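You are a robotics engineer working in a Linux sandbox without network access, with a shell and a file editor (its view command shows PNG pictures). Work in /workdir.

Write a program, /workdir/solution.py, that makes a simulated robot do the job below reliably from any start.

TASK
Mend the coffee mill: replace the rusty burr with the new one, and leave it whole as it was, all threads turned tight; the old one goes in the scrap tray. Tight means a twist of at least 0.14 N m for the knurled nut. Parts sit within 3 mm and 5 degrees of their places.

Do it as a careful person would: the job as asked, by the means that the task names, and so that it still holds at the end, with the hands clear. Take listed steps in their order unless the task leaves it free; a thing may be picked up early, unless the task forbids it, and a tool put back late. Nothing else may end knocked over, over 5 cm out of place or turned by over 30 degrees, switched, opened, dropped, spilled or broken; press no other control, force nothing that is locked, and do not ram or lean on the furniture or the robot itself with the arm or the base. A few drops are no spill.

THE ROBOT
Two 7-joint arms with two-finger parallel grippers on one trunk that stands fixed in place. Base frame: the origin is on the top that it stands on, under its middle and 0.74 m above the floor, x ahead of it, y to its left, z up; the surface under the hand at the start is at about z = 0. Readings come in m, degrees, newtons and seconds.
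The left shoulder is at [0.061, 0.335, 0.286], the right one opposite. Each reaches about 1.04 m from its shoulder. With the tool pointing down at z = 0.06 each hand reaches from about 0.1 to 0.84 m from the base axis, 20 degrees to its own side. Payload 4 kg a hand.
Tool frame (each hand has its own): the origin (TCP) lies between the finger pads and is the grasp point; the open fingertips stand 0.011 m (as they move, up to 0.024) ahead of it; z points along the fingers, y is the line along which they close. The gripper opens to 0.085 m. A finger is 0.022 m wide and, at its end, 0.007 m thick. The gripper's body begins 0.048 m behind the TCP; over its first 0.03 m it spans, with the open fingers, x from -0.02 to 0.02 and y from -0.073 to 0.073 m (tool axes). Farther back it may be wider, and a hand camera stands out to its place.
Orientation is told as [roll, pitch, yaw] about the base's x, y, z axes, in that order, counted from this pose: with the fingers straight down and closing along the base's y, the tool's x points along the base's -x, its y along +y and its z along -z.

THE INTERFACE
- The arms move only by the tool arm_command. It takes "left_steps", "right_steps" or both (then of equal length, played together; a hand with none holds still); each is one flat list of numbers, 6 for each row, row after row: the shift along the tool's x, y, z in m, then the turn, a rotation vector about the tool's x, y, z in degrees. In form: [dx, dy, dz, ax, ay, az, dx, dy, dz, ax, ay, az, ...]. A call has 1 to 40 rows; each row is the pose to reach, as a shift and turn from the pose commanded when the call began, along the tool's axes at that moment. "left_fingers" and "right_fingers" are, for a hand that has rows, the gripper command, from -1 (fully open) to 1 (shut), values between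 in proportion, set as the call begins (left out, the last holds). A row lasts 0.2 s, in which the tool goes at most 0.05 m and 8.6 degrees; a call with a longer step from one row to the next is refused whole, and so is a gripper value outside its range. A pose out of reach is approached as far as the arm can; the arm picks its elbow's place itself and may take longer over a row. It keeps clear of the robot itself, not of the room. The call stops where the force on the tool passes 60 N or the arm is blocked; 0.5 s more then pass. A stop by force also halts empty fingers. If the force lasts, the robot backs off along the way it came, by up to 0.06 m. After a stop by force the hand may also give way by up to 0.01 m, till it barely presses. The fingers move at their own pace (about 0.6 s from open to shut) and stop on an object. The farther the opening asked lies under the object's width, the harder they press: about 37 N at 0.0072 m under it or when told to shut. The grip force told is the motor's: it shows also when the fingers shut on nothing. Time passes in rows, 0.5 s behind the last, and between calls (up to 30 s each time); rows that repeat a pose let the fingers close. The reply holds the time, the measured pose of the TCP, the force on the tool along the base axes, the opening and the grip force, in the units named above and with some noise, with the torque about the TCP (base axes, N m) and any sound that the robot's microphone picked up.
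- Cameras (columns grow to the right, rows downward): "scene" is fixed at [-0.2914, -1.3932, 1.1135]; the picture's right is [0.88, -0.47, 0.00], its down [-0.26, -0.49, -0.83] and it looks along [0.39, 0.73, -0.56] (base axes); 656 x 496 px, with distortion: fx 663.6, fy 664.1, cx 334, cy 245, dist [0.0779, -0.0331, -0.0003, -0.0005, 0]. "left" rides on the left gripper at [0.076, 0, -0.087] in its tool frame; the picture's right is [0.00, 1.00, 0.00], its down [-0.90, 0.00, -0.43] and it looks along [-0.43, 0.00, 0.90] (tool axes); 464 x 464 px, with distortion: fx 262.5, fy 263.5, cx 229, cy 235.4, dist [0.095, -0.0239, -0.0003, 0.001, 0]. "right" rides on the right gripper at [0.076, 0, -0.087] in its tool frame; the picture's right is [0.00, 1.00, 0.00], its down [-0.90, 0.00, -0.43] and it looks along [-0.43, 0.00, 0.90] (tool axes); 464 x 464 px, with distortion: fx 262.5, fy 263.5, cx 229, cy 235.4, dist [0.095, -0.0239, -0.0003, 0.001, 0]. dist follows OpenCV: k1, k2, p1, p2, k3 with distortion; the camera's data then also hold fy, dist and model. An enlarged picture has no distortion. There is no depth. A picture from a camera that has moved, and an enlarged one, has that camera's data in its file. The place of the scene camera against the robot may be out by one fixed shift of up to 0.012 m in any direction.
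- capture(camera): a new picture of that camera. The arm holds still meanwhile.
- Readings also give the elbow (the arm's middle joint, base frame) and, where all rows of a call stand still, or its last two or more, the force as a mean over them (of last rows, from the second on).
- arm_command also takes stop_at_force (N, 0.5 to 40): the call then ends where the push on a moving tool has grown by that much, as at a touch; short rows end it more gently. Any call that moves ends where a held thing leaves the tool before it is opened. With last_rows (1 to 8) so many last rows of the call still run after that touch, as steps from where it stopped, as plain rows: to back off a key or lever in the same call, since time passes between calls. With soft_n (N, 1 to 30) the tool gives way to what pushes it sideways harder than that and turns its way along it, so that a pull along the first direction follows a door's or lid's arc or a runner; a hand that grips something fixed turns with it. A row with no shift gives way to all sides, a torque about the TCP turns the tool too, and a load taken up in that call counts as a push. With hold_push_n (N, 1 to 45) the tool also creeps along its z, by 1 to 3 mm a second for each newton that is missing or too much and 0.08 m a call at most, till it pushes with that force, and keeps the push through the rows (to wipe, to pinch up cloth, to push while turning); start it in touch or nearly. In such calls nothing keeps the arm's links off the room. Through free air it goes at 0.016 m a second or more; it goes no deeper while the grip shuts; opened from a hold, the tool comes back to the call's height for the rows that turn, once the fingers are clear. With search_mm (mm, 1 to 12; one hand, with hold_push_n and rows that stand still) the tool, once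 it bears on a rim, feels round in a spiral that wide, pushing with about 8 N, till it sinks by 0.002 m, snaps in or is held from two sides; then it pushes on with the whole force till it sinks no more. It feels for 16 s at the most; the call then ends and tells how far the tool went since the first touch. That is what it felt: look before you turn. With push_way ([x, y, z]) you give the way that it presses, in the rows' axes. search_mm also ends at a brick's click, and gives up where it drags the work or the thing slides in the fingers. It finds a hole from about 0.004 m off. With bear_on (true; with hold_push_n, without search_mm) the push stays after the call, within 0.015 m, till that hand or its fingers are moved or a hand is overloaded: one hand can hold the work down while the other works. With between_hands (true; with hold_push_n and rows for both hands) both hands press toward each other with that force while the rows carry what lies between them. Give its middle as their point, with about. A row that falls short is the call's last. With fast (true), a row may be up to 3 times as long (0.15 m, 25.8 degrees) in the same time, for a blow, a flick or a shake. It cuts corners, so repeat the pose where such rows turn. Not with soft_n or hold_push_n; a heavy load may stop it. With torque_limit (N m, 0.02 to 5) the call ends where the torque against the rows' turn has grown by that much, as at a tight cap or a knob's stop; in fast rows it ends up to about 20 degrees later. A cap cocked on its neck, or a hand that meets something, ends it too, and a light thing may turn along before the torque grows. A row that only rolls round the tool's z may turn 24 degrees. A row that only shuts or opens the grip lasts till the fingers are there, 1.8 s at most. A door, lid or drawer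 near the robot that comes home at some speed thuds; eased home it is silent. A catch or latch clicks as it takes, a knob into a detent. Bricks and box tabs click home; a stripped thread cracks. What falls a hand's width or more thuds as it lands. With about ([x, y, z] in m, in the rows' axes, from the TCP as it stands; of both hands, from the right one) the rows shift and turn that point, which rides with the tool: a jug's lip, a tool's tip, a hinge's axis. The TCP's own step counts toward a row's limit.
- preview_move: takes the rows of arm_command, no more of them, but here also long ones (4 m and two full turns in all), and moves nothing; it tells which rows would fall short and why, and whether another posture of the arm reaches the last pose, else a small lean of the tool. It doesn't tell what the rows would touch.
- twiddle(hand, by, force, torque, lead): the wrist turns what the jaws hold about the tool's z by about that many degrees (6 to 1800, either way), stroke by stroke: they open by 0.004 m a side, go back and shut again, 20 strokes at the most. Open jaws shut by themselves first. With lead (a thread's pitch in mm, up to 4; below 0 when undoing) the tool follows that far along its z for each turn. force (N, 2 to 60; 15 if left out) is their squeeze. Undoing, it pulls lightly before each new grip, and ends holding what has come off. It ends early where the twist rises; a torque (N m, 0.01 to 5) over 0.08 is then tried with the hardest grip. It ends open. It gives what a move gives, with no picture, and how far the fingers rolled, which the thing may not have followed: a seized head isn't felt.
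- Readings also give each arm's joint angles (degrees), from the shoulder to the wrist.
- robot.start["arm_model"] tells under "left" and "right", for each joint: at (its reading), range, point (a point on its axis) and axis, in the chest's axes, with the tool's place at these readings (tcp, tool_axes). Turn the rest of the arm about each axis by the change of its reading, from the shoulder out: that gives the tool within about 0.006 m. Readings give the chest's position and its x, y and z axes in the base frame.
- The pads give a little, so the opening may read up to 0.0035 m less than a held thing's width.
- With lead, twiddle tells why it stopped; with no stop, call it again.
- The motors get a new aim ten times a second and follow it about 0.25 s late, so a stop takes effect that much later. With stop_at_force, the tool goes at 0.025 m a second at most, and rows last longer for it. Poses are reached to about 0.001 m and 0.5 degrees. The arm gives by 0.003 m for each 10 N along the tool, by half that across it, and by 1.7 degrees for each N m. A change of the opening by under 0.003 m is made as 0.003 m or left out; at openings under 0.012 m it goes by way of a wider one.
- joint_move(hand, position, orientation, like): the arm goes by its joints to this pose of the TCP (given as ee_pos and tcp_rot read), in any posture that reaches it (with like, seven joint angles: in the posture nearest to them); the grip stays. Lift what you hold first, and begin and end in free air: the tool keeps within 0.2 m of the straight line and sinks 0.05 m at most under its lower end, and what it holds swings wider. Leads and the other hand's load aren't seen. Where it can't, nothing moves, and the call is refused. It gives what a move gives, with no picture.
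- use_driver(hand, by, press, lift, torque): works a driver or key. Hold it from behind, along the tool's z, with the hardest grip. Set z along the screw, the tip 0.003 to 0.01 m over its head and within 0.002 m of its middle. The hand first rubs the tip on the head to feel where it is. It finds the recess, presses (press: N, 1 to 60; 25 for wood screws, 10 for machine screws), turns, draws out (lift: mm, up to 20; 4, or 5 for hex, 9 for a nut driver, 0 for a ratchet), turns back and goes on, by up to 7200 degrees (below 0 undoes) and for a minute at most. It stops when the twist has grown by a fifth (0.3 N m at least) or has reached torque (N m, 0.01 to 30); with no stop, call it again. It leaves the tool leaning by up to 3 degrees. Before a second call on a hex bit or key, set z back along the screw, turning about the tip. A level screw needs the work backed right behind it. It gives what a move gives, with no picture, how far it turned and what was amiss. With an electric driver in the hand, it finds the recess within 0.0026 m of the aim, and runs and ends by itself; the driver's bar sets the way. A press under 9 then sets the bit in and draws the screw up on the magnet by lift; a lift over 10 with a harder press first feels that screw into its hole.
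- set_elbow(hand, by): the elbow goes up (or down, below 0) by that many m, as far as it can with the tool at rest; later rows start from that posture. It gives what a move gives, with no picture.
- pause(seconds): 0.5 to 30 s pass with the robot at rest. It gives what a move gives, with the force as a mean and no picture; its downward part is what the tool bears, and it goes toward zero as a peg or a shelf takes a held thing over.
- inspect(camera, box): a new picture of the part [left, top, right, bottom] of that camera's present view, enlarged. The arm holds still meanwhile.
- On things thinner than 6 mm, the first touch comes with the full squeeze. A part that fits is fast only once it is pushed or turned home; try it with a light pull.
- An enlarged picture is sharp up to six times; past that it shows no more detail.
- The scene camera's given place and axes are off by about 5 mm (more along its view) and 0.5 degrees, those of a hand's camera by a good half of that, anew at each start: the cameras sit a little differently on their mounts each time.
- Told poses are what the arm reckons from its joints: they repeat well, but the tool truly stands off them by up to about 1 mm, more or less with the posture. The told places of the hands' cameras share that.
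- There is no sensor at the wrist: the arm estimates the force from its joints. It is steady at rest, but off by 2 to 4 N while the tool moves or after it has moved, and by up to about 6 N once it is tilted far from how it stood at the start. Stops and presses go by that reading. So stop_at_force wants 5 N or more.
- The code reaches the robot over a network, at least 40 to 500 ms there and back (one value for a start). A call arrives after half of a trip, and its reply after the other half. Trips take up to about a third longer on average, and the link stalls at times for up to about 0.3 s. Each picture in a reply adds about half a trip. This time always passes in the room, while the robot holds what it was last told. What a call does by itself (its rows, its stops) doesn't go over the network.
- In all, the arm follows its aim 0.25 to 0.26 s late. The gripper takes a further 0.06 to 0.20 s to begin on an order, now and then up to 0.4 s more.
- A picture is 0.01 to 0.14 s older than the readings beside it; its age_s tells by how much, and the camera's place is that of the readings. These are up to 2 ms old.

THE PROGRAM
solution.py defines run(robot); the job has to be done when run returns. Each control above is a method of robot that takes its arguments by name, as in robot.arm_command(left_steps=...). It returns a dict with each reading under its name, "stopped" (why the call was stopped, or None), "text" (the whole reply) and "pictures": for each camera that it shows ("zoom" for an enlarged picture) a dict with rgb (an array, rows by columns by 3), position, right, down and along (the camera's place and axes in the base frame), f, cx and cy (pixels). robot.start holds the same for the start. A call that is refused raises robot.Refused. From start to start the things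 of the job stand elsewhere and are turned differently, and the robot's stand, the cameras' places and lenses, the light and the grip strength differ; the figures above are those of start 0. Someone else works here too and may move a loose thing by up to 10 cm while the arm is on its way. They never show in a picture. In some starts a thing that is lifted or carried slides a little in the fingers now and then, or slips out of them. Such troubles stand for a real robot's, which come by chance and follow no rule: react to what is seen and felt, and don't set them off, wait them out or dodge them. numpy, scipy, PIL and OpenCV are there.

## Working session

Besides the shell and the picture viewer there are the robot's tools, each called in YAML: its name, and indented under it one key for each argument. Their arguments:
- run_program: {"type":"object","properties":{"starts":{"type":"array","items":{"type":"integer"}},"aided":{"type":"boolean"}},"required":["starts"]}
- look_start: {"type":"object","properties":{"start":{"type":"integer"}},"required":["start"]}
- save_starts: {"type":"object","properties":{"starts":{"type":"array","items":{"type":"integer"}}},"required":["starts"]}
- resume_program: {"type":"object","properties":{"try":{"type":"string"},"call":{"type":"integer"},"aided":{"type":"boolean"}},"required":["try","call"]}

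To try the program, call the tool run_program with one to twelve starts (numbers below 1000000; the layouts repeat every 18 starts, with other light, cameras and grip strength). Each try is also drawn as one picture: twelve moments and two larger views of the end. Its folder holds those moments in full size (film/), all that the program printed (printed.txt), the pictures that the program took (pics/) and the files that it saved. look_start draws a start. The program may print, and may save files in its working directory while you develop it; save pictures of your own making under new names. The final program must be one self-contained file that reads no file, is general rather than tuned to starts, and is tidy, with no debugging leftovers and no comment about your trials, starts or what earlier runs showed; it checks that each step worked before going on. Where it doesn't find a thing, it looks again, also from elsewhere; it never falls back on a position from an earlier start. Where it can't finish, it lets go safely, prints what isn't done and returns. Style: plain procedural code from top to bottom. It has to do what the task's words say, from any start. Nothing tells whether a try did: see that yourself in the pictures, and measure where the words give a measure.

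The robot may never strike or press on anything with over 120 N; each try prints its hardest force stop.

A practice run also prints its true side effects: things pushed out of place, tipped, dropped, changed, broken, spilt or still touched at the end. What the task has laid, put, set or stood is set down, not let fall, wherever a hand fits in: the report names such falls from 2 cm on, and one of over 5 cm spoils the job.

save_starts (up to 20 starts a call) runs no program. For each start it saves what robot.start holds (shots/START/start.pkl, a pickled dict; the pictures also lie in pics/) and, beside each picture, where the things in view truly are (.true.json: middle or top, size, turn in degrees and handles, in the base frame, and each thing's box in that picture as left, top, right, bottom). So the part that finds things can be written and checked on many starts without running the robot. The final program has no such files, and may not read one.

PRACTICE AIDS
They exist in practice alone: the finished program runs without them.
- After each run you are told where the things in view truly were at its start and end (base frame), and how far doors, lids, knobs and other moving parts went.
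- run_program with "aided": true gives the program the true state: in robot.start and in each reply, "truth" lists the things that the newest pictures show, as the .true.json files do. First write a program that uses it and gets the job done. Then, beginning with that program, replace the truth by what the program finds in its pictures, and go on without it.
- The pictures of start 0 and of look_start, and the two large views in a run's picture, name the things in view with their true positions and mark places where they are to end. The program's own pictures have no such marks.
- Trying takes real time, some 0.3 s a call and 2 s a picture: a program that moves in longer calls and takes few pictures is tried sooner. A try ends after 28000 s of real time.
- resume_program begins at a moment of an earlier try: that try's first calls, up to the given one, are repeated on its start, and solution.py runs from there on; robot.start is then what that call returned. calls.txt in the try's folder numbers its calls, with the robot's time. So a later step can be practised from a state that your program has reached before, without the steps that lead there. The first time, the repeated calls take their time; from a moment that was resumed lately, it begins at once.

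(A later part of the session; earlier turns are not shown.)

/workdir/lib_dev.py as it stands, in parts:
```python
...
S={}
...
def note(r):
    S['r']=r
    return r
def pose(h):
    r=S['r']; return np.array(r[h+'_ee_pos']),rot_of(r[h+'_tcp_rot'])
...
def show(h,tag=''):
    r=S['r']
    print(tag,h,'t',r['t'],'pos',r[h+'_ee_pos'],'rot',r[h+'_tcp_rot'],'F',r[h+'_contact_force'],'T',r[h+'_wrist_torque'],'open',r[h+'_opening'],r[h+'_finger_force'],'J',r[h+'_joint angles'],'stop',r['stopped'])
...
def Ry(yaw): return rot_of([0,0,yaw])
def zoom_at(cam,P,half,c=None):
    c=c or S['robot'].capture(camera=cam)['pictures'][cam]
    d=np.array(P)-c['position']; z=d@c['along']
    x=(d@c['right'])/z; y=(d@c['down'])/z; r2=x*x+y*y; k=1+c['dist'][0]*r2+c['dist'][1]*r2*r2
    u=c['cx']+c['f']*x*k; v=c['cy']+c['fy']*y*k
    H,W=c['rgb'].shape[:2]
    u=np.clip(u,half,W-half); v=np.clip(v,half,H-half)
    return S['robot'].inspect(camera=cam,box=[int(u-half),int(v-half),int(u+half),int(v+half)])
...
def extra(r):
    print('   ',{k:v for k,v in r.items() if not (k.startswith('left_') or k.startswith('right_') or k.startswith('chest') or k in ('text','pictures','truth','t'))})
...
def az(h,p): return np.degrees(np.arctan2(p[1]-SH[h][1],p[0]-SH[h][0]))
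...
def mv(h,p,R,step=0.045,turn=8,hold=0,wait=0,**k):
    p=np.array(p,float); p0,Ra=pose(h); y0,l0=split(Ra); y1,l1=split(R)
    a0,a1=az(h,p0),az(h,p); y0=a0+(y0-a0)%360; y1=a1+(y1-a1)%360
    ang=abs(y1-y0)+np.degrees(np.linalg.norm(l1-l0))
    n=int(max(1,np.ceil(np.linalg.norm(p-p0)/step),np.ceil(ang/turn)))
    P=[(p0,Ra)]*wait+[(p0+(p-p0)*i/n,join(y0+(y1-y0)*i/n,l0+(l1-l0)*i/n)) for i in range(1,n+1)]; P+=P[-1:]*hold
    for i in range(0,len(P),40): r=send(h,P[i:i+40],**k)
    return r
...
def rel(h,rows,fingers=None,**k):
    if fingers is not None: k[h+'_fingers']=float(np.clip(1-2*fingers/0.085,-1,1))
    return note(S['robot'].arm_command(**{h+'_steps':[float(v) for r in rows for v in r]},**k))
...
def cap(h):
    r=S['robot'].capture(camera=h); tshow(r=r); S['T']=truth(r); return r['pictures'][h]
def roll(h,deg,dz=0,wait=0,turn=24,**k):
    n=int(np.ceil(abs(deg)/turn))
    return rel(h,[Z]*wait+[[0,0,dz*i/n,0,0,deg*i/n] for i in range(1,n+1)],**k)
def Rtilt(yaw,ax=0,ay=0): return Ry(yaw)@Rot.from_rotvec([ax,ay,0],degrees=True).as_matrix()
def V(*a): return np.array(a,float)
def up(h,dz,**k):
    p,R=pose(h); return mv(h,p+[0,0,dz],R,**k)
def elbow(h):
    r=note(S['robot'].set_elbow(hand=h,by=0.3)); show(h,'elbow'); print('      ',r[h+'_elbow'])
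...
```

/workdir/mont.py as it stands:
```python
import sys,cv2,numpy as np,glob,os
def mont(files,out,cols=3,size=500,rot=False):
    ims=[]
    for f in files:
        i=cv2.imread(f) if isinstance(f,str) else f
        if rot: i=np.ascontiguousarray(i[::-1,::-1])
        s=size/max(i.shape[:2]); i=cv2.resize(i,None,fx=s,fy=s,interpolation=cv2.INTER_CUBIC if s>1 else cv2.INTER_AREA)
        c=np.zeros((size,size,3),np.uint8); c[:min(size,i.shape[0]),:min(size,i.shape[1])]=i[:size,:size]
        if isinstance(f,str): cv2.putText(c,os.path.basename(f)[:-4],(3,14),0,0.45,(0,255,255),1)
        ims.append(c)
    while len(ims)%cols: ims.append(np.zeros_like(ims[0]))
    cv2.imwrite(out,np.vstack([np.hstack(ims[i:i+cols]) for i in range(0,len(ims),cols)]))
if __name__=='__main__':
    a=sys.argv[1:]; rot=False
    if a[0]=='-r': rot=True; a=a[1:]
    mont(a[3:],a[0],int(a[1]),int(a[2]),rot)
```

resume_program:
  try: "runs/009_start0"
  call: 117
  aided: true

```text
start 0: the program ran to its end; ended at 230 s after 59 calls; force stops 0; side effects: handmill burr is still touched; picture: runs/010_start0/film.png
truly, at the start (base frame, m): coffee mill middle [0.306, -0.002, 0.103], turned -112.0 degrees; grounds drawer middle [0.289, 0.004, 0.044], turned -112.0 degrees; new burr middle [0.2, 0.155, 0.041], turned -74.0 degrees; copper hopper middle [0.306, -0.002, 0.144], turned -112.0 degrees; mill crank middle [0.29, -0.043, 0.201], turned -112.0 degrees; knurled nut middle [0.306, -0.002, 0.205], turned -112.0 degrees; rusty burr middle [0.306, -0.002, 0.154], turned -112.0 degrees; leaflet middle [0.537, -0.244, 0.133], turned -85.0 degrees; stoneware weight middle [0.345, 0.253, 0.013], turned -90.0 degrees; screw lid middle [0.255, 0.325,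 0.022], turned -90.0 degrees
truly, at the end (base frame, m): coffee mill middle [0.306, -0.002, 0.103], turned -112.0 degrees; new burr middle [0.308, -0.002, 0.256], turned -15.0 degrees; copper hopper middle [0.32, 0.136, 0.031], turned -113.0 degrees; mill crank middle [0.266, -0.278, 0.019], turned -110.0 degrees; knurled nut middle [0.31, -0.159, 0.009], turned -67.0 degrees; stoneware weight middle [0.345, 0.253, 0.013], turned -90.0 degrees; leaflet middle [0.537, -0.244, 0.133], turned -85.0 degrees; jar of red cabbage middle [0.295, 0.46, 0.07], turned -90.0 degrees; screw lid middle [0.255, 0.325, 0.022], turned -90.0 degrees; airlock cup middle [0.37, 0.624, 0.049], turned -90.0 degrees; grommet middle [0.37, 0.573, 0.036], turned -90.0 degrees; press grid middle [0.36, 0.34, 0.016], turned -90.0 degrees; sealing ring middle [0.26, 0.6, 0.019], turned -90.0 degrees
025, 0.2761] rot [-0.2, -0.2, -112.2] F [1.5, 0.6, -1.4] T [-0.01, 0.12, -0.04] open 0.0188 34.7 J [37.0, 17.1, -21.3, 93.4, 6.4, 70.9, 8.3] stop None
   down right t 216.4 pos [0.3055, -0.0021, 0.2617] rot [0.1, -0.1, -112.2] F [2.0, -1.0, 0.1] T [0.29, 0.05, 0.05] open 0.0188 35.3 J [37.2, 17.9, -21.1, 95.1, 6.9, 68.3, 7.9] stop None
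   TRUTH mill [0.306, -0.002, 0.103] y-112.0 t0 [0.0, 0.206] | nut [0.31, -0.159, 0.009] y-67.0 t0 [0.0, 0.018] | hopper [0.32, 0.136, 0.031] y-113.0 t0 [0.0, 0.063] | new [0.305, -0.002, 0.236] y-17.0 t0 [0.195, 0.277]
off 2 right t 218.5 pos [0.3081, -0.0017, 0.2764] rot [0.0, -0.1, -111.7] F [-0.4, 0.0, -0.9] T [0.19, -0.2, 0.04] open 0.0188 34.0 J [36.8, 17.4, -21.3, 92.9, 6.6, 71.0, 8.9] stop None
   down right t 220.7 pos [0.3082, -0.0017, 0.2623] rot [-0.3, 0.3, -112.1] F [-1.9, 0.3, 1.4] T [0.14, 0.39, 0.08] open 0.0188 34.7 J [36.5, 17.9, -21.2, 95.0, 6.4, 68.1, 8.7] stop None
   TRUTH mill [0.306, -0.002, 0.103] y-112.0 t0 [0.0, 0.206] | nut [0.31, -0.159, 0.009] y-67.0 t0 [0.0, 0.018] | hopper [0.32, 0.136, 0.031] y-113.0 t0 [0.0, 0.063] | new [0.308, -0.002, 0.237] y-17.0 t2 [0.195, 0.278]
off -2 right t 222.9 pos [0.3044, -0.0024, 0.2756] rot [-0.1, -0.2, -112.1] F [0.7, -1.5, -1.4] T [0.19, 0.12, -0.17] open 0.0188 34.9 J [37.0, 17.2, -21.4, 93.3, 6.5, 70.9, 8.2] stop None
   down right t 224.5 pos [0.3044, -0.002, 0.2727] rot [-0.1, -0.2, -112.2] F [0.6, -0.1, -1.3] T [-0.03, 0.23, -0.08] open 0.0188 34.5 J [37.0, 17.4, -21.4, 93.7, 6.5, 70.4, 8.1] stop stopped in row 5 (right hand): the force on the tool changed by as much as was asked; the commanded pose now lies on the row's line, as far along as the tool got
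   TRUTH mill [0.306, -0.002, 0.103] y-112.0 t0 [0.0, 0.206] | nut [0.31, -0.159, 0.009] y-67.0 t0 [0.0, 0.018] | hopper [0.32, 0.136, 0.031] y-113.0 t0 [0.0, 0.063] | new [0.304, -0.003, 0.247] y-16.0 t2 [0.205, 0.289]
off 3 right t 226.6 pos [0.3092, -0.0025, 0.2763] rot [0.0, 0.0, -112.1] F [0.0, -0.2, -2.0] T [0.15, 0.01, 0.04] open 0.0188 34.8 J [36.6, 17.4, -21.3, 93.0, 6.6, 70.9, 8.8] stop None
   down right t 228.8 pos [0.3076, -0.0016, 0.2627] rot [0.1, 0.0, -112.1] F [-2.9, 1.5, 0.6] T [0.12, -0.05, -0.06] open 0.0188 34.4 J [36.9, 18.0, -21.2, 94.8, 7.0, 68.4, 8.1] stop None
   TRUTH mill [0.306, -0.002, 0.103] y-112.0 t0 [0.0, 0.206] | nut [0.31, -0.159, 0.009] y-67.0 t0 [0.0, 0.018] | hopper [0.32, 0.136, 0.031] y-113.0 t0 [0.0, 0.063] | new [0.307, -0.002, 0.237] y-16.0 t2 [0.195, 0.279]
```

```bash
cd /workdir; sed -e 's/mill \[0.306, -0.002, 0.103\] y-112.0 t0 \[0.0, 0.206\] |//' -e 's/ nut.*| burr/ burr/' runs/010*/printed.txt | cut -c1-260; tail -3 runs/010*/calls.txt; ls runs/010*/pics | grep png | tr '\n' ' '
```

```text
   TRUTH  burr [0.306, -0.002, 0.294] y-110.0 t1 [0.253, 0.335] | new [0.2, 0.155, 0.041] y-74.0 t0 [0.0, 0.082]
[-0.23876428 -0.09989452 -0.96592583]
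 right t 176.6 pos [0.6206, -0.0908, 0.399] rot [-0.1, 14.9, -157.5] F [0.2, 0.3, -1.5] T [-0.16, -0.03, -0.18] open 0.0188 37.0 J [3.5, 38.5, -51.5, 47.5, 34.5, 89.8, -16.9] stop None
[0.318, -0.322, 0.618]
elbow right t 178.8 pos [0.62, -0.0906, 0.3988] rot [-0.1, 14.8, -157.4] F [1.9, -0.5, -0.3] T [0.02, 0.28, 0.08] open 0.0188 36.4 J [18.6, 32.1, -10.1, 48.3, 6.3, 85.3, -3.6] stop None
       [0.273, -0.264, 0.643]
   TRUTH  burr [0.625, -0.088, 0.375] y-155.0 t14 [0.33, 0.42] | new [0.2, 0.155, 0.041] y-74.0 t0 [0.0, 0.082]
 right t 180.7 pos [0.7423, -0.0494, 0.2728] rot [-0.1, 15.2, -157.4] F [1.9, 0.3, -2.8] T [-0.02, 0.14, -0.1] open 0.0188 36.9 J [20.5, 55.7, -8.2, 26.0, 7.2, 83.4, -1.5] stop None
[0.387, -0.2141, 0.5241]
   TRUTH  burr [0.747, -0.047, 0.248] y-155.0 t14 [0.203, 0.293] | new [0.2, 0.155, 0.041] y-74.0 t0 [0.0, 0.082]
above right t 182.7 pos [0.7602, -0.043, 0.0766] rot [-0.1, 15.1, -157.4] F [0.2, -1.3, -1.8] T [0.18, 0.14, -0.16] open 0.0188 36.9 J [19.8, 64.0, -7.4, 44.0, 7.7, 57.2, -2.8] stop None
touch right t 184.2 pos [0.7611, -0.0424, 0.0714] rot [0.3, 14.7, -157.3] F [0.9, -0.6, -0.5] T [0.23, 0.26, 0.0] open 0.0188 36.6 J [20.0, 64.9, -7.1, 43.0, 7.8, 57.8, -2.9] stop None
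[0.4191, -0.2053, 0.4651]
   TRUTH  burr [0.766, -0.04, 0.048] y-155.0 t14 [0.003, 0.093] | new [0.2, 0.155, 0.041] y-74.0 t0 [0.0, 0.082]
   TRUTH  burr [0.781, -0.034, 0.041] y-155.0 t0 [0.0, 0.082] | new [0.2, 0.155, 0.041] y-74.0 t0 [0.0, 0.082]
   TRUTH  burr [0.781, -0.034, 0.041] y-155.0 t0 [0.0, 0.082] | new [0.2, 0.155, 0.041] y-74.0 t0 [0.0, 0.082]
 right t 191.0 pos [0.3053, -0.0039, 0.33] rot [0.2, 0.1, -111.5] F [1.6, -0.4, 0.3] T [0.29, 0.17, -0.06] open 0.0504 0.2 J [34.9, 15.1, -23.9, 86.1, 6.3, 80.0, 9.3] stop None
   TRUTH  burr [0.781, -0.034, 0.041] y-155.0 t0 [0.0, 0.082] | new [0.2, 0.155, 0.041] y-74.0 t0 [0.0, 0.082]
elbow right t 195.8 pos [0.2, 0.1553, 0.2609] rot [-0.1, -0.1, -164.0] F [0.3, -0.3, -0.2] T [0.03, 0.11, -0.21] open 0.0504 0.0 J [65.4, 29.6, -13.8, 76.5, 6.8, 74.7, -63.3] stop None
       [0.151, -0.144, 0.652]
 right t 197.2 pos [0.2001, 0.1549, 0.1297] rot [-0.2, 0.0, -164.1] F [0.0, -0.9, 0.2] T [0.18, 0.06, -0.03] open 0.0504 0.0 J [66.1, 37.3, -12.2, 89.3, 9.0, 54.2, -65.2] stop None
   TRUTH  nut [0.31, -0.159, 0.009] y-67.0 t0 [0.0, 0.018] | hopper [0.32, 0.136, 0.031] y-113.0 t0 [0.0, 0.063] | new [0.2, 0.155, 0.041] y-74.0 t0 [0.0, 0.082]
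 right t 198.9 pos [0.1999, 0.1555, 0.0646] rot [0.2, 0.2, -164.1] F [-0.3, 0.4, -0.3] T [0.03, 0.1, 0.08] open 0.0404 0.1 J [67.5, 43.1, -10.5, 92.4, 10.5, 45.5, -66.6] stop None
 right t 200.1 pos [0.2004, 0.155, 0.0656] rot [0.3, 0.3, -164.1] F [1.0, -0.6, -0.3] T [-0.01, 0.41, 0.04] open 0.0188 35.1 J [67.5, 43.0, -10.4, 92.4, 10.5, 45.6, -66.7] stop None
   TRUTH  hopper [0.32, 0.136, 0.031] y-113.0 t0 [0.0, 0.063] | new [0.2, 0.155, 0.041] y-74.0 t0 [0.0, 0.082]
   TRUTH  hopper [0.32, 0.136, 0.031] y-113.0 t0 [0.0, 0.063] | new [0.2, 0.155, 0.26] y-69.0 t0 [0.219, 0.301]
 right t 204.6 pos [0.3067, -0.0016, 0.2841] rot [-0.1, 0.1, -112.1] F [-0.1, 0.9, -1.4] T [-0.06, 0.02, -0.04] open 0.0188 34.8 J [36.9, 16.8, -21.2, 92.2, 6.2, 72.0, 8.8] stop None
   TRUTH  nut [0.31, -0.159, 0.009] y-67.0 t0 [0.0, 0.018] | hopper [0.32, 0.136, 0.031] y-113.0 t0 [0.0, 0.063] | new [0.306, -0.002, 0.258] y-17.0 t0 [0.217, 0.3]
off 0 right t 206.0 pos [0.3057, -0.0027, 0.2759] rot [-0.1, 0.1, -111.6] F [-0.8, 0.3, 0.3] T [0.0, -0.22, 0.04] open 0.0188 34.9 J [36.8, 17.0, -21.2, 93.5, 6.3, 70.6, 9.1] stop None
   down right t 208.1 pos [0.3062, -0.0016, 0.2619] rot [-0.1, 0.1, -112.2] F [0.0, -0.6, -0.8] T [0.14, 0.03, -0.08] open 0.0188 35.0 J [37.1, 17.9, -21.1, 95.1, 6.7, 68.2, 8.2] stop None
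   TRUTH  nut [0.31, -0.159, 0.009] y-67.0 t0 [0.0, 0.018] | hopper [0.32, 0.136, 0.031] y-113.0 t0 [0.0, 0.063] | new [0.306, -0.002, 0.236] y-17.0 t0 [0.195, 0.278]
off 1 right t 210.1 pos [0.3068, -0.0024, 0.2752] rot [-0.1, -0.2, -112.2] F [-0.8, -0.5, -1.0] T [0.31, -0.09, 0.01] open 0.0188 34.8 J [36.9, 17.4, -21.1, 93.2, 6.4, 70.9, 8.6] stop None
   down right t 212.2 pos [0.3068, -0.0016, 0.262] rot [0.4, 0.3, -111.7] F [0.7, -0.1, -1.2] T [0.27, 0.11, -0.01] open 0.0188 34.5 J [37.2, 17.8, -21.2, 95.2, 7.2, 68.0, 8.2] stop None
   TRUTH  nut [0.31, -0.159, 0.009] y-67.0 t0 [0.0, 0.018] | hopper [0.32, 0.136, 0.031] y-113.0 t0 [0.0, 0.063] | new [0.307, -0.002, 0.237] y-17.0 t0 [0.195, 0.278]
off -1 right t 214.2 pos [0.3042, -0.0025, 0.2761] rot [-0.2, -0.2, -112.2] F [1.5, 0.6, -1.4] T [-0.01, 0.12, -0.04] open 0.0188 34.7 J [37.0, 17.1, -21.3, 93.4, 6.4, 70.9, 8.3] stop None
   down right t 216.4 pos [0.3055, -0.0021, 0.2617] rot [0.1, -0.1, -112.2] F [2.0, -1.0, 0.1] T [0.29, 0.05, 0.05] open 0.0188 35.3 J [37.2, 17.9, -21.1, 95.1, 6.9, 68.3, 7.9] stop None
   TRUTH  nut [0.31, -0.159, 0.009] y-67.0 t0 [0.0, 0.018] | hopper [0.32, 0.136, 0.031] y-113.0 t0 [0.0, 0.063] | new [0.305, -0.002, 0.236] y-17.0 t0 [0.195, 0.277]
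off 2 right t 218.5 pos [0.3081, -0.0017, 0.2764] rot [0.0, -0.1, -111.7] F [-0.4, 0.0, -0.9] T [0.19, -0.2, 0.04] open 0.0188 34.0 J [36.8, 17.4, -21.3, 92.9, 6.6, 71.0, 8.9] stop None
   down right t 220.7 pos [0.3082, -0.0017, 0.2623] rot [-0.3, 0.3, -112.1] F [-1.9, 0.3, 1.4] T [0.14, 0.39, 0.08] open 0.0188 34.7 J [36.5, 17.9, -21.2, 95.0, 6.4, 68.1, 8.7] stop None
   TRUTH  nut [0.31, -0.159, 0.009] y-67.0 t0 [0.0, 0.018] | hopper [0.32, 0.136, 0.031] y-113.0 t0 [0.0, 0.063] | new [0.308, -0.002, 0.237] y-17.0 t2 [0.195, 0.278]
off -2 right t 222.9 pos [0.3044, -0.0024, 0.2756] rot [-0.1, -0.2, -112.1] F [0.7, -1.5, -1.4] T [0.19, 0.12, -0.17] open 0.0188 34.9 J [37.0, 17.2, -21.4, 93.3, 6.5, 70.9, 8.2] stop None
   down right t 224.5 pos [0.3044, -0.002, 0.2727] rot [-0.1, -0.2, -112.2] F [0.6, -0.1, -1.3] T [-0.03, 0.23, -0.08] open 0.0188 34.5 J [37.0, 17.4, -21.4, 93.7, 6.5, 70.4, 8.1] stop stopped in row 5 (right hand): the force on the tool changed by as much as 
   TRUTH  nut [0.31, -0.159, 0.009] y-67.0 t0 [0.0, 0.018] | hopper [0.32, 0.136, 0.031] y-113.0 t0 [0.0, 0.063] | new [0.304, -0.003, 0.247] y-16.0 t2 [0.205, 0.289]
off 3 right t 226.6 pos [0.3092, -0.0025, 0.2763] rot [0.0, 0.0, -112.1] F [0.0, -0.2, -2.0] T [0.15, 0.01, 0.04] open 0.0188 34.8 J [36.6, 17.4, -21.3, 93.0, 6.6, 70.9, 8.8] stop None
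   down right t 228.8 pos [0.3076, -0.0016, 0.2627] rot [0.1, 0.0, -112.1] F [-2.9, 1.5, 0.6] T [0.12, -0.05, -0.06] open 0.0188 34.4 J [36.9, 18.0, -21.2, 94.8, 7.0, 68.4, 8.1] stop None
   TRUTH  nut [0.31, -0.159, 0.009] y-67.0 t0 [0.0, 0.018] | hopper [0.32, 0.136, 0.031] y-113.0 t0 [0.0, 0.063] | new [0.307, -0.002, 0.237] y-16.0 t2 [0.195, 0.279]
174 228.8 s arm_command
175 228.9 s capture
176 229.8 s arm_command
141_zoom.png 143_right.png 148_right.png 150_right.png 154_right.png 157_right.png 159_right.png 162_right.png 163_zoom.png 164_zoom.png 169_right.png 170_zoom.png 173_right.png 174_zoom.png 176_right.png 178_right.png 179_zoom.png 183_right.png 187_right.png 191_right.png 196_right.png 200_right.png 204_right.png 
```

```bash
cd /workdir; P=runs/010_start0/pics; python3 mont.py my/m.png 4 400 $P/{148_right,150_right,154_right,159_right,162_right,163_zoom,164_zoom,170_zoom,173_right,174_zoom,178_right,179_zoom}.png
```

```text
(no output)
```

View /workdir/my/m.png

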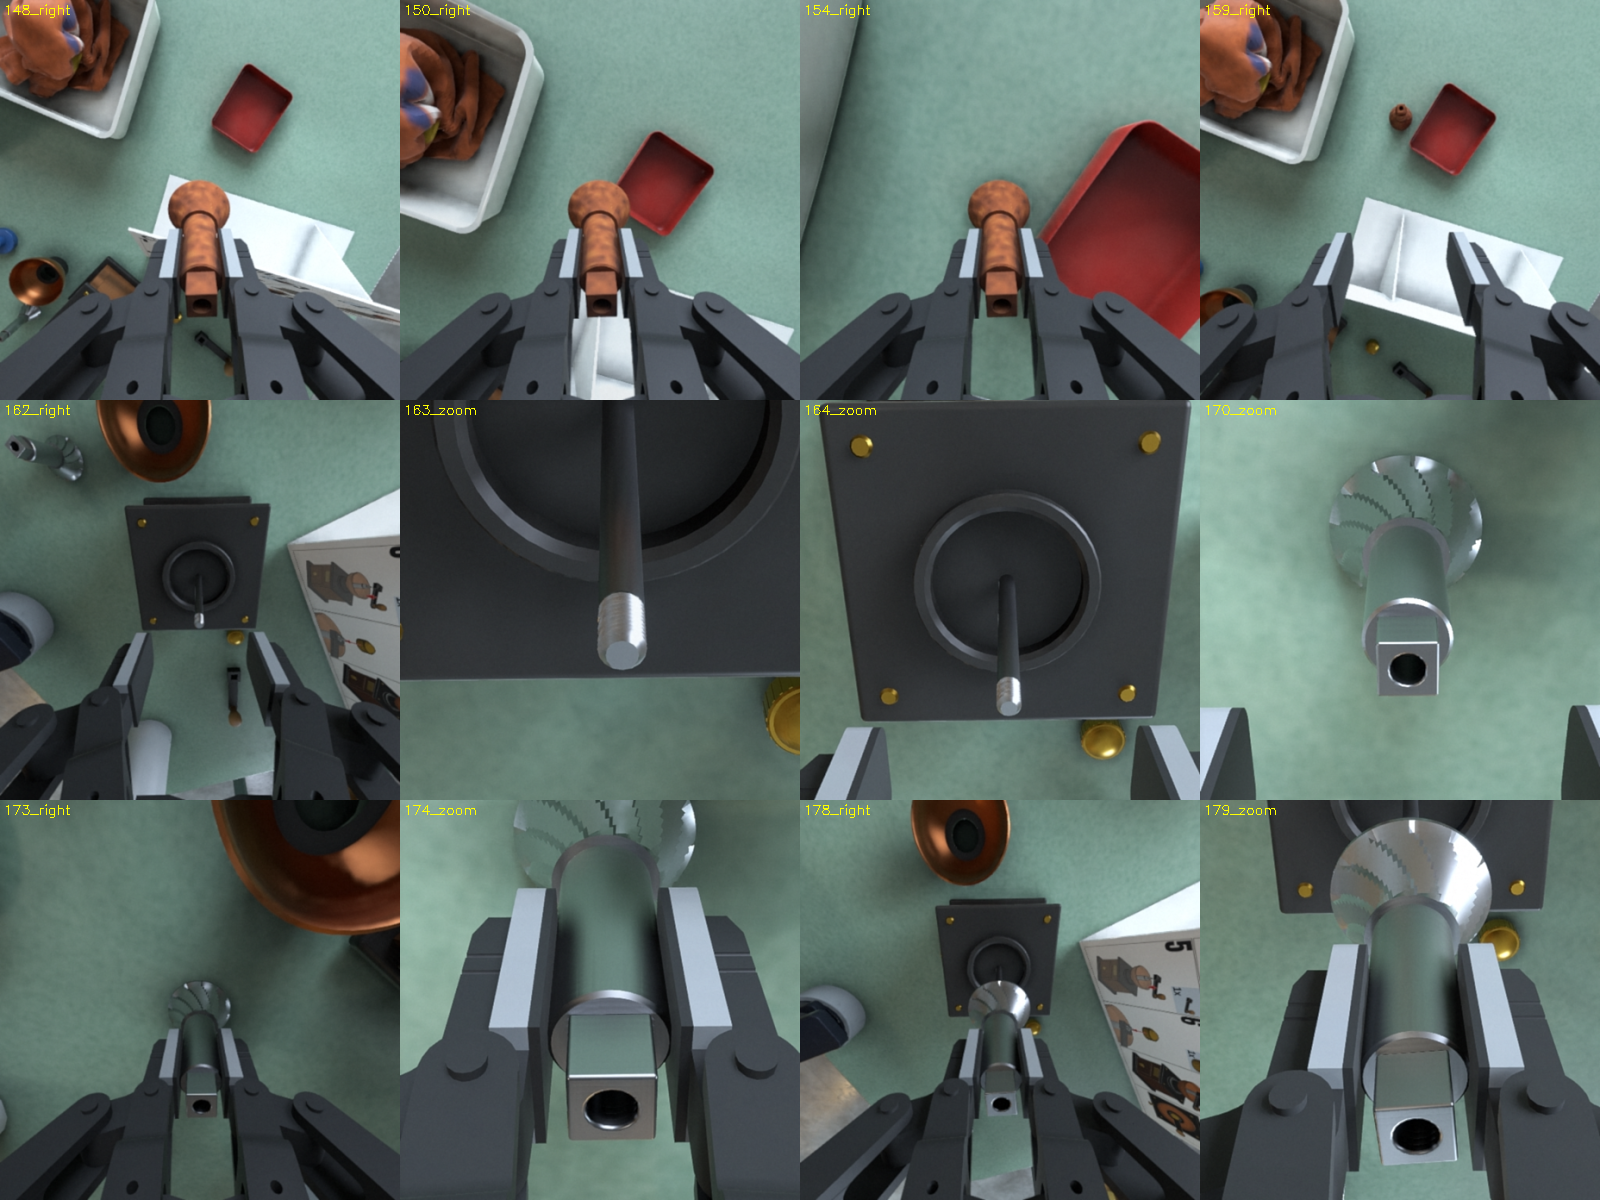

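```bash
cd /workdir; cat > body.py <<'EOF'
def run(robot):
    S['robot']=robot; note(robot.start)
    h='right'; M=V(0.306,-0.002,0); my=-112
    yb=my-5
    mv(h,M+[0,0,0.276],Ry(yb),hold=1); show(h)
    mv(h,M+[0,0,0.255],Ry(yb),step=0.003,stop_at_force=6); show(h,'   down'); cap(h)
    mv(h,M+[0,0,0.176],Ry(yb),step=0.005,stop_at_force=6); show(h,'   down'); cap(h)
    rel(h,[Z],fingers=0.04); up(h,0.075); c=cap(h); zoom_at(h,M+[0,0,0.195],45,c)
    # hopper
    H=V(0.32,0.136,0); yh=az(h,M)+180; R=Rtilt(yh,-11.5)
    out=-R[:,2].copy(); out[2]=0; out/=np.linalg.norm(out); g=out*0.0507+[0,0,0.1855-0.113]
    mv(h,H+g+[0,0,0.2],R,fingers=0.025); mv(h,H+g-R[:,2]*0.05,R,hold=1); c=cap(h); zoom_at(h,H+[0,0,0.05],110,c)
    mv(h,H+g,R,step=0.015,hold=1); show(h)
    rel(h,[Z],fingers=0.0); show(h); cap(h)
    up(h,0.23); cap(h)
    mv(h,M+g+[0,0,0.225],R,hold=1); c=cap(h)
    robot.pause(seconds=3); cap(h)
    mv(h,M+g+[0,0,0.13],R,step=0.02,hold=1); show(h); cap(h)
    mv(h,M+g+[0,0,0.11],R,step=0.003,stop_at_force=6); show(h); cap(h)
    rel(h,[Z],fingers=0.025); mv(h,pose(h)[0]-R[:,2]*0.05,R); cap(h)
    # crank
    C=V(0.281,-0.237,0)
    mv(h,M+[0,0,0.26],Ry(my),hold=1,fingers=0.045); c=cap(h); zoom_at(h,M+[0,0,0.195],45,c)
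    T=S['T']; by=T['new burr']['yaw']; by=my+(by-my+45)%90-45; print('burr yaw',by)
    mv(h,C+[0,0,0.26],Ry(-110)); mv(h,C+[0,0,0.07],Ry(-110),hold=1); c=cap(h); zoom_at(h,C+[0,0,0.01],50,c)
    mv(h,C+[0,0,0.0255],Ry(-110),step=0.015,hold=1); show(h)
    rel(h,[Z],fingers=0.0); show(h); cap(h)
    up(h,0.22); cap(h)
    mv(h,M+[0,0,0.245],Ry(by),hold=1); c=cap(h); zoom_at(h,pose(h)[0]-[0,0,0.016],60,c)
    robot.pause(seconds=3); cap(h)
    for off,dy in ((0,0),(1.5,0),(-1.5,0),(0,5),(0,-5),(0,0)):
        P=M+off/1000*Ry(by)[:,0]
        mv(h,P+[0,0,0.226],Ry(by+dy),hold=1); show(h,f'off {off} {dy}')
        mv(h,P+[0,0,0.207],Ry(by+dy),step=0.002,stop_at_force=6); show(h,'   down'); cap(h)
    rel(h,[Z],fingers=0.045); up(h,0.05); c=cap(h); zoom_at(h,M+[0,0,0.195],45,c)
    N=V(0.31,-0.159,0); yn=az(h,N)+200
    mv(h,N+[0,0,0.26],Ry(yn)); mv(h,N+[0,0,0.0255],Ry(yn),hold=1); rel(h,[Z],fingers=0.02); show(h); up(h,0.23); cap(h)
    mv(h,M+[0,0,0.245],Ry(az(h,M)+270),hold=1); elbow(h); c=cap(h); zoom_at(h,pose(h)[0]-[0,0,0.016],60,c)
EOF
cat lib_dev.py body.py > solution.py
```

```text
(no output)
```

resume_program:
  try: "runs/010_start0"
  call: 176
  aided: true

```text
start 0: the program ran to its end; ended at 315 s after 77 calls; force stops 0; side effects: handmill nut is still touched; picture: runs/011_start0/film.png
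truly, at the start (base frame, m): coffee mill middle [0.306, -0.002, 0.103], turned -112.0 degrees; grounds drawer middle [0.289, 0.004, 0.044], turned -112.0 degrees; new burr middle [0.2, 0.155, 0.041], turned -74.0 degrees; copper hopper middle [0.306, -0.002, 0.144], turned -112.0 degrees; mill crank middle [0.29, -0.043, 0.201], turned -112.0 degrees; knurled nut middle [0.306, -0.002, 0.205], turned -112.0 degrees; rusty burr middle [0.306, -0.002, 0.154], turned -112.0 degrees; leaflet middle [0.537, -0.244, 0.133], turned -85.0 degrees; stoneware weight middle [0.345, 0.253, 0.013], turned -90.0 degrees; screw lid middle [0.255, 0.325, 0.022], turned -90.0 degrees
truly, at the end (base frame, m): coffee mill middle [0.306, -0.002, 0.103], turned -112.0 degrees; grounds drawer middle [0.289, 0.004, 0.044], turned -112.0 degrees; new burr middle [0.306, -0.002, 0.154], turned -29.0 degrees; copper hopper middle [0.306, -0.003, 0.144], turned -112.0 degrees; mill crank middle [0.282, -0.041, 0.201], turned -119.0 degrees; knurled nut middle [0.306, -0.002, 0.229], turned 21.0 degrees; stoneware weight middle [0.345, 0.253, 0.013], turned -90.0 degrees; leaflet middle [0.537, -0.244, 0.133], turned -85.0 degrees; screw lid middle [0.255, 0.325, 0.022], turned -90.0 degrees; jar of red cabbage middle [0.295, 0.46, 0.07], turned -90.0 degrees; press grid middle [0.36, 0.34, 0.016], turned -90.0 degrees; airlock cup middle [0.37, 0.624, 0.049], turned -90.0 degrees; grommet middle [0.37, 0.573, 0.036], turned -90.0 degrees; sealing ring middle [0.26, 0.6, 0.019], turned -90.0 degrees
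] stop stopped in row 6 (right hand): the force on the tool changed by as much as was asked; the commanded pose now lies on the row's line, as far along as the tool got
   TRUTH mill [0.306, -0.002, 0.103] y-112.0 t0 [0.0, 0.206] | nut [0.31, -0.159, 0.009] y-67.0 t0 [0.0, 0.018] | crank [0.281, -0.038, 0.211] y-125.0 t0 [0.192, 0.231] | hopper [0.306, -0.003, 0.144] y-112.0 t0 [0.113, 0.176] | new [0.306, -0.003, 0.154] y-29.0 t0 [0.113, 0.195]
off 0 0 right t 296.1 pos [0.3056, -0.003, 0.226] rot [0.0, 0.0, -119.8] F [-0.6, 1.5, -2.7] T [0.02, -0.1, -0.19] open 0.024 36.7 J [37.2, 19.9, -21.1, 99.5, 8.0, 62.0, -0.8] stop None
   down right t 298.0 pos [0.3056, -0.0017, 0.2177] rot [0.1, 0.1, -119.8] F [2.0, -0.9, 1.5] T [0.12, -0.03, 0.04] open 0.024 36.8 J [37.5, 20.6, -21.0, 100.3, 8.4, 60.6, -1.2] stop stopped in row 7 (right hand): the force on the tool changed by as much as was asked; the commanded pose now lies on the row's line, as far along as the tool got
   TRUTH mill [0.306, -0.002, 0.103] y-112.0 t0 [0.0, 0.206] | nut [0.31, -0.159, 0.009] y-67.0 t0 [0.0, 0.018] | crank [0.283, -0.04, 0.211] y-120.0 t0 [0.192, 0.231] | hopper [0.306, -0.003, 0.144] y-112.0 t0 [0.113, 0.176] | new [0.306, -0.003, 0.154] y-29.0 t0 [0.113, 0.195]
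   TRUTH mill [0.306, -0.002, 0.103] y-112.0 t0 [0.0, 0.206] | nut [0.31, -0.159, 0.009] y-67.0 t0 [0.0, 0.018] | crank [0.282, -0.041, 0.201] y-119.0 t11 [0.172, 0.23] | hopper [0.306, -0.003, 0.144] y-112.0 t0 [0.113, 0.176] | new [0.306, -0.002, 0.154] y-29.0 t0 [0.113, 0.195]
 right t 306.9 pos [0.3094, -0.1583, 0.0255] rot [0.0, -0.1, -125.2] F [0.1, -0.8, 0.6] T [0.05, 0.07, 0.0] open 0.028 36.6 J [29.4, 33.0, -6.6, 133.1, 14.5, 14.6, 6.0] stop None
   TRUTH mill [0.306, -0.002, 0.103] y-112.0 t0 [0.0, 0.206] | nut [0.309, -0.16, 0.24] y-68.0 t1 [0.231, 0.249] | crank [0.282, -0.041, 0.201] y-119.0 t11 [0.172, 0.23] | hopper [0.306, -0.003, 0.144] y-112.0 t0 [0.113, 0.176] | new [0.306, -0.002, 0.154] y-29.0 t0 [0.113, 0.195]
elbow right t 314.5 pos [0.3056, -0.002, 0.2455] rot [0.2, 0.0, -36.3] F [0.6, 0.2, -0.5] T [0.1, 0.09, -0.14] open 0.028 35.9 J [42.3, 17.9, -14.1, 97.5, 4.7, 64.9, 85.9] stop None
       [0.1579, -0.2481, 0.6869]
   TRUTH mill [0.306, -0.002, 0.103] y-112.0 t0 [0.0, 0.206] | nut [0.306, -0.002, 0.229] y21.0 t1 [0.22, 0.238] | crank [0.282, -0.041, 0.201] y-119.0 t11 [0.172, 0.23] | hopper [0.306, -0.003, 0.144] y-112.0 t0 [0.113, 0.176] | new [0.306, -0.002, 0.154] y-29.0 t0 [0.113, 0.195]
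```

```bash
cd /workdir; sed -e 's/mill \[0.306, -0.002, 0.103\] y-112.0 t0 \[0.0, 0.206\] |//' -e 's/nut \[0.31, -0.159, 0.009\] y-67.0 t0 \[0.0, 0.018\] |//' -e 's/J \[.*\] stop/stop/' -e 's/the force on the tool.*//' runs/011*/printed.txt | cut -c1-260; tail -3 runs/011*/calls.txt; ls runs/011*/pics | grep png | tr '\n' ' '
```

```text
 right t 231.6 pos [0.3063, -0.0013, 0.2766] rot [-0.1, 0.2, -117.2] F [0.6, -0.5, -0.5] T [0.22, 0.13, -0.22] open 0.0188 35.3 stop None
   down right t 233.9 pos [0.3059, -0.0026, 0.2545] rot [0.0, -0.1, -117.0] F [2.1, 1.1, -0.4] T [0.14, 0.04, -0.02] open 0.0188 35.5 stop None
   TRUTH   crank [0.266, -0.278, 0.019] y-110.0 t0 [0.0, 0.038] | hopper [0.32, 0.136, 0.031] y-113.0 t0 [0.0, 0.063] | new [0.305, -0.003, 0.231] y-27.0 t1 [0.189, 0.272]
   down right t 235.9 pos [0.3061, -0.0023, 0.2357] rot [0.0, -0.2, -117.0] F [0.2, -1.3, 0.9] T [0.37, -0.15, 0.03] open 0.0188 35.6 stop stopped in row 6 (right hand): 
   TRUTH   crank [0.266, -0.278, 0.019] y-110.0 t0 [0.0, 0.038] | hopper [0.32, 0.136, 0.031] y-113.0 t0 [0.0, 0.063] | new [0.305, -0.003, 0.212] y-27.0 t1 [0.171, 0.253]
   TRUTH   crank [0.266, -0.278, 0.019] y-110.0 t0 [0.0, 0.038] | hopper [0.32, 0.136, 0.031] y-113.0 t0 [0.0, 0.063] | new [0.306, -0.002, 0.154] y-30.0 t0 [0.113, 0.195]
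   TRUTH   crank [0.266, -0.278, 0.019] y-110.0 t0 [0.0, 0.038] | hopper [0.32, 0.136, 0.031] y-113.0 t0 [0.0, 0.063] | new [0.306, -0.002, 0.154] y-30.0 t0 [0.113, 0.195]
 right t 244.3 pos [0.2793, 0.1667, 0.0732] rot [11.3, 0.1, -126.3] F [0.2, 0.4, 1.1] T [-0.09, 0.07, -0.15] open 0.0256 0.0 stop None
 right t 245.7 pos [0.2792, 0.1668, 0.0734] rot [11.2, 0.1, -126.3] F [0.2, -0.1, 1.2] T [0.03, 0.12, -0.15] open 0.0052 35.1 stop None
   TRUTH   crank [0.266, -0.278, 0.019] y-110.0 t0 [0.0, 0.038] | hopper [0.32, 0.137, 0.032] y-111.0 t1 [-0.001, 0.065] | new [0.306, -0.002, 0.154] y-30.0 t0 [0.113, 0.195]
   TRUTH   crank [0.266, -0.278, 0.019] y-110.0 t0 [0.0, 0.038] | hopper [0.319, 0.137, 0.262] y-111.0 t1 [0.229, 0.295] | new [0.306, -0.002, 0.154] y-30.0 t0 [0.113, 0.195]
   TRUTH   crank [0.266, -0.278, 0.019] y-110.0 t0 [0.0, 0.038] | hopper [0.306, -0.003, 0.255] y-111.0 t2 [0.222, 0.289] | new [0.306, -0.002, 0.154] y-30.0 t0 [0.113, 0.195]
   TRUTH   crank [0.266, -0.278, 0.019] y-110.0 t0 [0.0, 0.038] | hopper [0.306, -0.002, 0.256] y-112.0 t2 [0.222, 0.289] | new [0.306, -0.002, 0.154] y-30.0 t0 [0.113, 0.195]
 right t 255.4 pos [0.2657, 0.028, 0.2021] rot [11.6, 0.1, -126.4] F [0.6, -0.1, -0.4] T [0.07, 0.22, -0.08] open 0.0052 35.4 stop None
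   TRUTH   crank [0.266, -0.278, 0.019] y-110.0 t0 [0.0, 0.038] | hopper [0.307, -0.002, 0.161] y-112.0 t2 [0.128, 0.194] | new [0.306, -0.002, 0.154] y-30.0 t0 [0.113, 0.195]
 right t 257.9 pos [0.2647, 0.0283, 0.1861] rot [11.7, 0.1, -126.4] F [0.8, 0.5, 1.9] T [-0.01, 0.38, -0.2] open 0.0052 35.5 stop stopped in row 7 (right hand): 
   TRUTH   crank [0.266, -0.278, 0.019] y-110.0 t0 [0.0, 0.038] | hopper [0.306, -0.002, 0.145] y-112.0 t2 [0.112, 0.179] | new [0.306, -0.002, 0.154] y-30.0 t0 [0.113, 0.195]
   TRUTH   crank [0.266, -0.278, 0.019] y-110.0 t0 [0.0, 0.038] | hopper [0.306, -0.003, 0.144] y-112.0 t0 [0.113, 0.176] | new [0.306, -0.002, 0.154] y-30.0 t0 [0.113, 0.195]
   TRUTH   crank [0.266, -0.278, 0.019] y-110.0 t0 [0.0, 0.038] | hopper [0.306, -0.003, 0.144] y-112.0 t0 [0.113, 0.176] | new [0.306, -0.002, 0.154] y-30.0 t0 [0.113, 0.195]
burr yaw -120.0
   TRUTH   crank [0.266, -0.278, 0.019] y-110.0 t0 [0.0, 0.038] | hopper [0.306, -0.003, 0.144] y-112.0 t0 [0.113, 0.176] | new [0.306, -0.002, 0.154] y-30.0 t0 [0.113, 0.195]
 right t 267.9 pos [0.2812, -0.2366, 0.0255] rot [0.1, -0.3, -109.7] F [-0.8, 0.4, 0.3] T [0.0, 0.1, -0.22] open 0.0448 0.0 stop None
 right t 269.1 pos [0.281, -0.2367, 0.0254] rot [0.0, -0.3, -109.7] F [-1.6, 0.2, 0.7] T [0.06, 0.01, -0.19] open 0.024 37.0 stop None
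   TRUTH   crank [0.266, -0.278, 0.019] y-110.0 t0 [0.0, 0.038] | new [0.306, -0.002, 0.154] y-30.0 t0 [0.113, 0.195]
   TRUTH   crank [0.265, -0.28, 0.239] y-110.0 t0 [0.22, 0.258] | new [0.306, -0.002, 0.154] y-30.0 t0 [0.113, 0.195]
   TRUTH   crank [0.284, -0.039, 0.238] y-120.0 t1 [0.219, 0.258] | hopper [0.306, -0.003, 0.144] y-112.0 t0 [0.113, 0.176] | new [0.306, -0.002, 0.154] y-30.0 t0 [0.113, 0.195]
   TRUTH   crank [0.284, -0.04, 0.239] y-120.0 t1 [0.219, 0.258] | hopper [0.306, -0.003, 0.144] y-112.0 t0 [0.113, 0.176] | new [0.306, -0.002, 0.154] y-30.0 t0 [0.113, 0.195]
off 0 0 right t 278.7 pos [0.3058, -0.003, 0.2262] rot [0.0, -0.2, -120.2] F [-0.5, 0.1, 0.8] T [0.0, -0.03, -0.01] open 0.024 36.9 stop None
   down right t 281.3 pos [0.3062, -0.0017, 0.2082] rot [0.0, -0.2, -120.2] F [0.3, -0.9, 4.4] T [0.36, 0.22, -0.04] open 0.024 36.7 stop None
   TRUTH   crank [0.283, -0.04, 0.202] y-120.0 t0 [0.183, 0.221] | hopper [0.306, -0.003, 0.144] y-112.0 t0 [0.113, 0.176] | new [0.306, -0.003, 0.154] y-30.0 t0 [0.113, 0.195]
off 1.5 0 right t 282.5 pos [0.3065, -0.0014, 0.2247] rot [0.0, 0.3, -119.9] F [-0.1, -0.6, -1.6] T [0.14, -0.09, -0.25] open 0.024 36.5 stop None
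   down right t 285.2 pos [0.3068, -0.0006, 0.2084] rot [0.1, -0.2, -119.8] F [-0.2, -1.8, 2.5] T [0.2, -0.06, 0.01] open 0.024 36.7 stop stopped in row 9 (right hand): 
   TRUTH   crank [0.284, -0.039, 0.202] y-120.0 t0 [0.183, 0.221] | hopper [0.306, -0.003, 0.144] y-112.0 t0 [0.113, 0.176] | new [0.306, -0.002, 0.154] y-30.0 t0 [0.113, 0.195]
off -1.5 0 right t 286.4 pos [0.3051, -0.0037, 0.2262] rot [0.0, 0.3, -120.3] F [-0.6, 0.1, -2.5] T [0.1, -0.04, -0.17] open 0.024 37.0 stop None
   down right t 288.1 pos [0.3051, -0.0028, 0.2195] rot [0.0, 0.3, -120.3] F [0.9, -0.8, -0.2] T [0.29, 0.18, 0.05] open 0.024 36.9 stop stopped in row 5 (right hand): 
   TRUTH   crank [0.282, -0.041, 0.213] y-120.0 t1 [0.193, 0.232] | hopper [0.306, -0.003, 0.144] y-112.0 t0 [0.113, 0.176] | new [0.306, -0.002, 0.154] y-30.0 t0 [0.113, 0.195]
off 0 5 right t 289.4 pos [0.3058, -0.0016, 0.226] rot [0.0, -0.1, -114.8] F [0.8, -0.8, -1.3] T [0.31, 0.25, 0.02] open 0.024 37.0 stop None
   down right t 291.4 pos [0.3064, -0.0013, 0.2174] rot [0.0, -0.1, -114.8] F [-0.3, -0.8, 1.7] T [0.29, -0.3, -0.1] open 0.024 37.2 stop stopped in row 7 (right hand): 
   TRUTH   crank [0.287, -0.042, 0.211] y-115.0 t0 [0.192, 0.23] | hopper [0.306, -0.003, 0.144] y-112.0 t0 [0.113, 0.176] | new [0.306, -0.002, 0.154] y-29.0 t0 [0.113, 0.195]
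off 0 -5 right t 292.9 pos [0.3055, -0.003, 0.2261] rot [0.0, -0.2, -125.3] F [0.9, -0.5, -2.1] T [0.25, 0.17, -0.15] open 0.024 36.2 stop None
   down right t 294.8 pos [0.3068, -0.0015, 0.2178] rot [0.0, -0.2, -125.2] F [1.2, 0.7, 2.5] T [0.0, 0.24, -0.06] open 0.024 36.6 stop stopped in row 6 (right hand): 
   TRUTH   crank [0.281, -0.038, 0.211] y-125.0 t0 [0.192, 0.231] | hopper [0.306, -0.003, 0.144] y-112.0 t0 [0.113, 0.176] | new [0.306, -0.003, 0.154] y-29.0 t0 [0.113, 0.195]
off 0 0 right t 296.1 pos [0.3056, -0.003, 0.226] rot [0.0, 0.0, -119.8] F [-0.6, 1.5, -2.7] T [0.02, -0.1, -0.19] open 0.024 36.7 stop None
   down right t 298.0 pos [0.3056, -0.0017, 0.2177] rot [0.1, 0.1, -119.8] F [2.0, -0.9, 1.5] T [0.12, -0.03, 0.04] open 0.024 36.8 stop stopped in row 7 (right hand): 
   TRUTH   crank [0.283, -0.04, 0.211] y-120.0 t0 [0.192, 0.231] | hopper [0.306, -0.003, 0.144] y-112.0 t0 [0.113, 0.176] | new [0.306, -0.003, 0.154] y-29.0 t0 [0.113, 0.195]
   TRUTH   crank [0.282, -0.041, 0.201] y-119.0 t11 [0.172, 0.23] | hopper [0.306, -0.003, 0.144] y-112.0 t0 [0.113, 0.176] | new [0.306, -0.002, 0.154] y-29.0 t0 [0.113, 0.195]
 right t 306.9 pos [0.3094, -0.1583, 0.0255] rot [0.0, -0.1, -125.2] F [0.1, -0.8, 0.6] T [0.05, 0.07, 0.0] open 0.028 36.6 stop None
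   TRUTH  nut [0.309, -0.16, 0.24] y-68.0 t1 [0.231, 0.249] | crank [0.282, -0.041, 0.201] y-119.0 t11 [0.172, 0.23] | hopper [0.306, -0.003, 0.144] y-112.0 t0 [0.113, 0.176] | new [0.306, -0.002, 0.154] y-29.0 t0 [0.113, 0.195]
elbow right t 314.5 pos [0.3056, -0.002, 0.2455] rot [0.2, 0.0, -36.3] F [0.6, 0.2, -0.5] T [0.1, 0.09, -0.14] open 0.028 35.9 stop None
       [0.1579, -0.2481, 0.6869]
   TRUTH  nut [0.306, -0.002, 0.229] y21.0 t1 [0.22, 0.238] | crank [0.282, -0.041, 0.201] y-119.0 t11 [0.172, 0.23] | hopper [0.306, -0.003, 0.144] y-112.0 t0 [0.113, 0.176] | new [0.306, -0.002, 0.154] y-29.0 t0 [0.113, 0.195]
251 314.5 s set_elbow
252 314.6 s capture
253 314.8 s inspect
210_right.png 212_right.png 215_right.png 216_zoom.png 220_right.png 221_zoom.png 224_right.png 226_right.png 228_right.png 230_right.png 233_right.png 235_right.png 238_right.png 240_right.png 241_zoom.png 244_right.png 245_zoom.png 249_right.png 251_right.png 253_right.png 254_zoom.png 256_right.png 259_right.png 263_right.png 266_right.png 269_right.png 272_right.png 275_right.png 279_right.png 280_zoom.png 285_right.png 288_right.png 289_zoom.png 
```

```bash
cd /workdir; sed -n 208,222p runs/011_start0/calls.txt; cat > body.py <<'EOF'
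def run(robot):
    S['robot']=robot; note(robot.start)
    h='right'; M=V(0.306,-0.002,0); my=-112; by=-120
    for mode,off,offy,dy in (('s',-1.5,0,0),('s',1,1,4),('w',-1.5,0,0),('w',1,1,5),('w',0,-2,-7),('w',0,0,0)):
        T=S.get('T'); 
        if T: by=-120+(T['new burr']['yaw']+120+45)%90-45
        P=M+off/1000*Ry(by)[:,0]+offy/1000*Ry(by)[:,1]
        mv(h,P+[0,0,0.228],Ry(by+dy)); mv(h,P+[0,0,0.222],Ry(by+dy),hold=1); show(h,f'{mode} off {off} {offy} {dy}')
        if mode=='s':
            r=rel(h,[Z]*3,hold_push_n=8,search_mm=3); show(h,'   search'); extra(r); cap(h)
        else:
            r=rel(h,[Z]*6,hold_push_n=5); show(h,'   push'); extra(r)
            rows=[[0.0015*min(1,i/10)*np.cos(i*0.9),0.0015*min(1,i/10)*np.sin(i*0.9),0,0,0,8*np.sin(i*2*np.pi/12)] for i in range(1,24)]+[Z]*2
            r=rel(h,rows,hold_push_n=5); show(h,'   wiggle'); extra(r); cap(h)
    mv(h,pose(h)[0]+[0,0,0.001],Ry(my),turn=3); show(h); cap(h)
    rel(h,[Z],fingers=0.045); up(h,0.05); c=cap(h); zoom_at(h,M+[0,0,0.195],45,c)
    N=V(0.31,-0.159,0); yn=az(h,N)+200
    mv(h,N+[0,0,0.26],Ry(yn)); mv(h,N+[0,0,0.0255],Ry(yn),hold=1); rel(h,[Z],fingers=0.02); show(h); up(h,0.23); cap(h)
    mv(h,M+[0,0,0.245],Ry(az(h,M)+180),hold=1); elbow(h); roll(h,-110); 
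    mv(h,M+[0,0,0.234],pose(h)[1],hold=1); show(h)
    r=rel(h,[Z]*6,hold_push_n=4); show(h,'push'); cap(h)
    for i in range(3):
        roll(h,220,hold_push_n=4,wait=3 if i else 0,fingers=0.02); show(h,'on'); cap(h)
        roll(h,-220,wait=2,fingers=0.04); show(h,'back'); cap(h)
EOF
cat lib_dev.py body.py > solution.py
```

```text
208 262.3 s inspect
209 264.2 s arm_command
210 266.0 s arm_command
211 266.1 s capture
212 266.4 s inspect
213 267.9 s arm_command
214 269.1 s arm_command
215 269.2 s capture
216 271.1 s arm_command
217 271.3 s capture
218 273.4 s arm_command
219 273.5 s capture
220 273.7 s inspect
221 277.4 s pause
222 277.6 s capture
```

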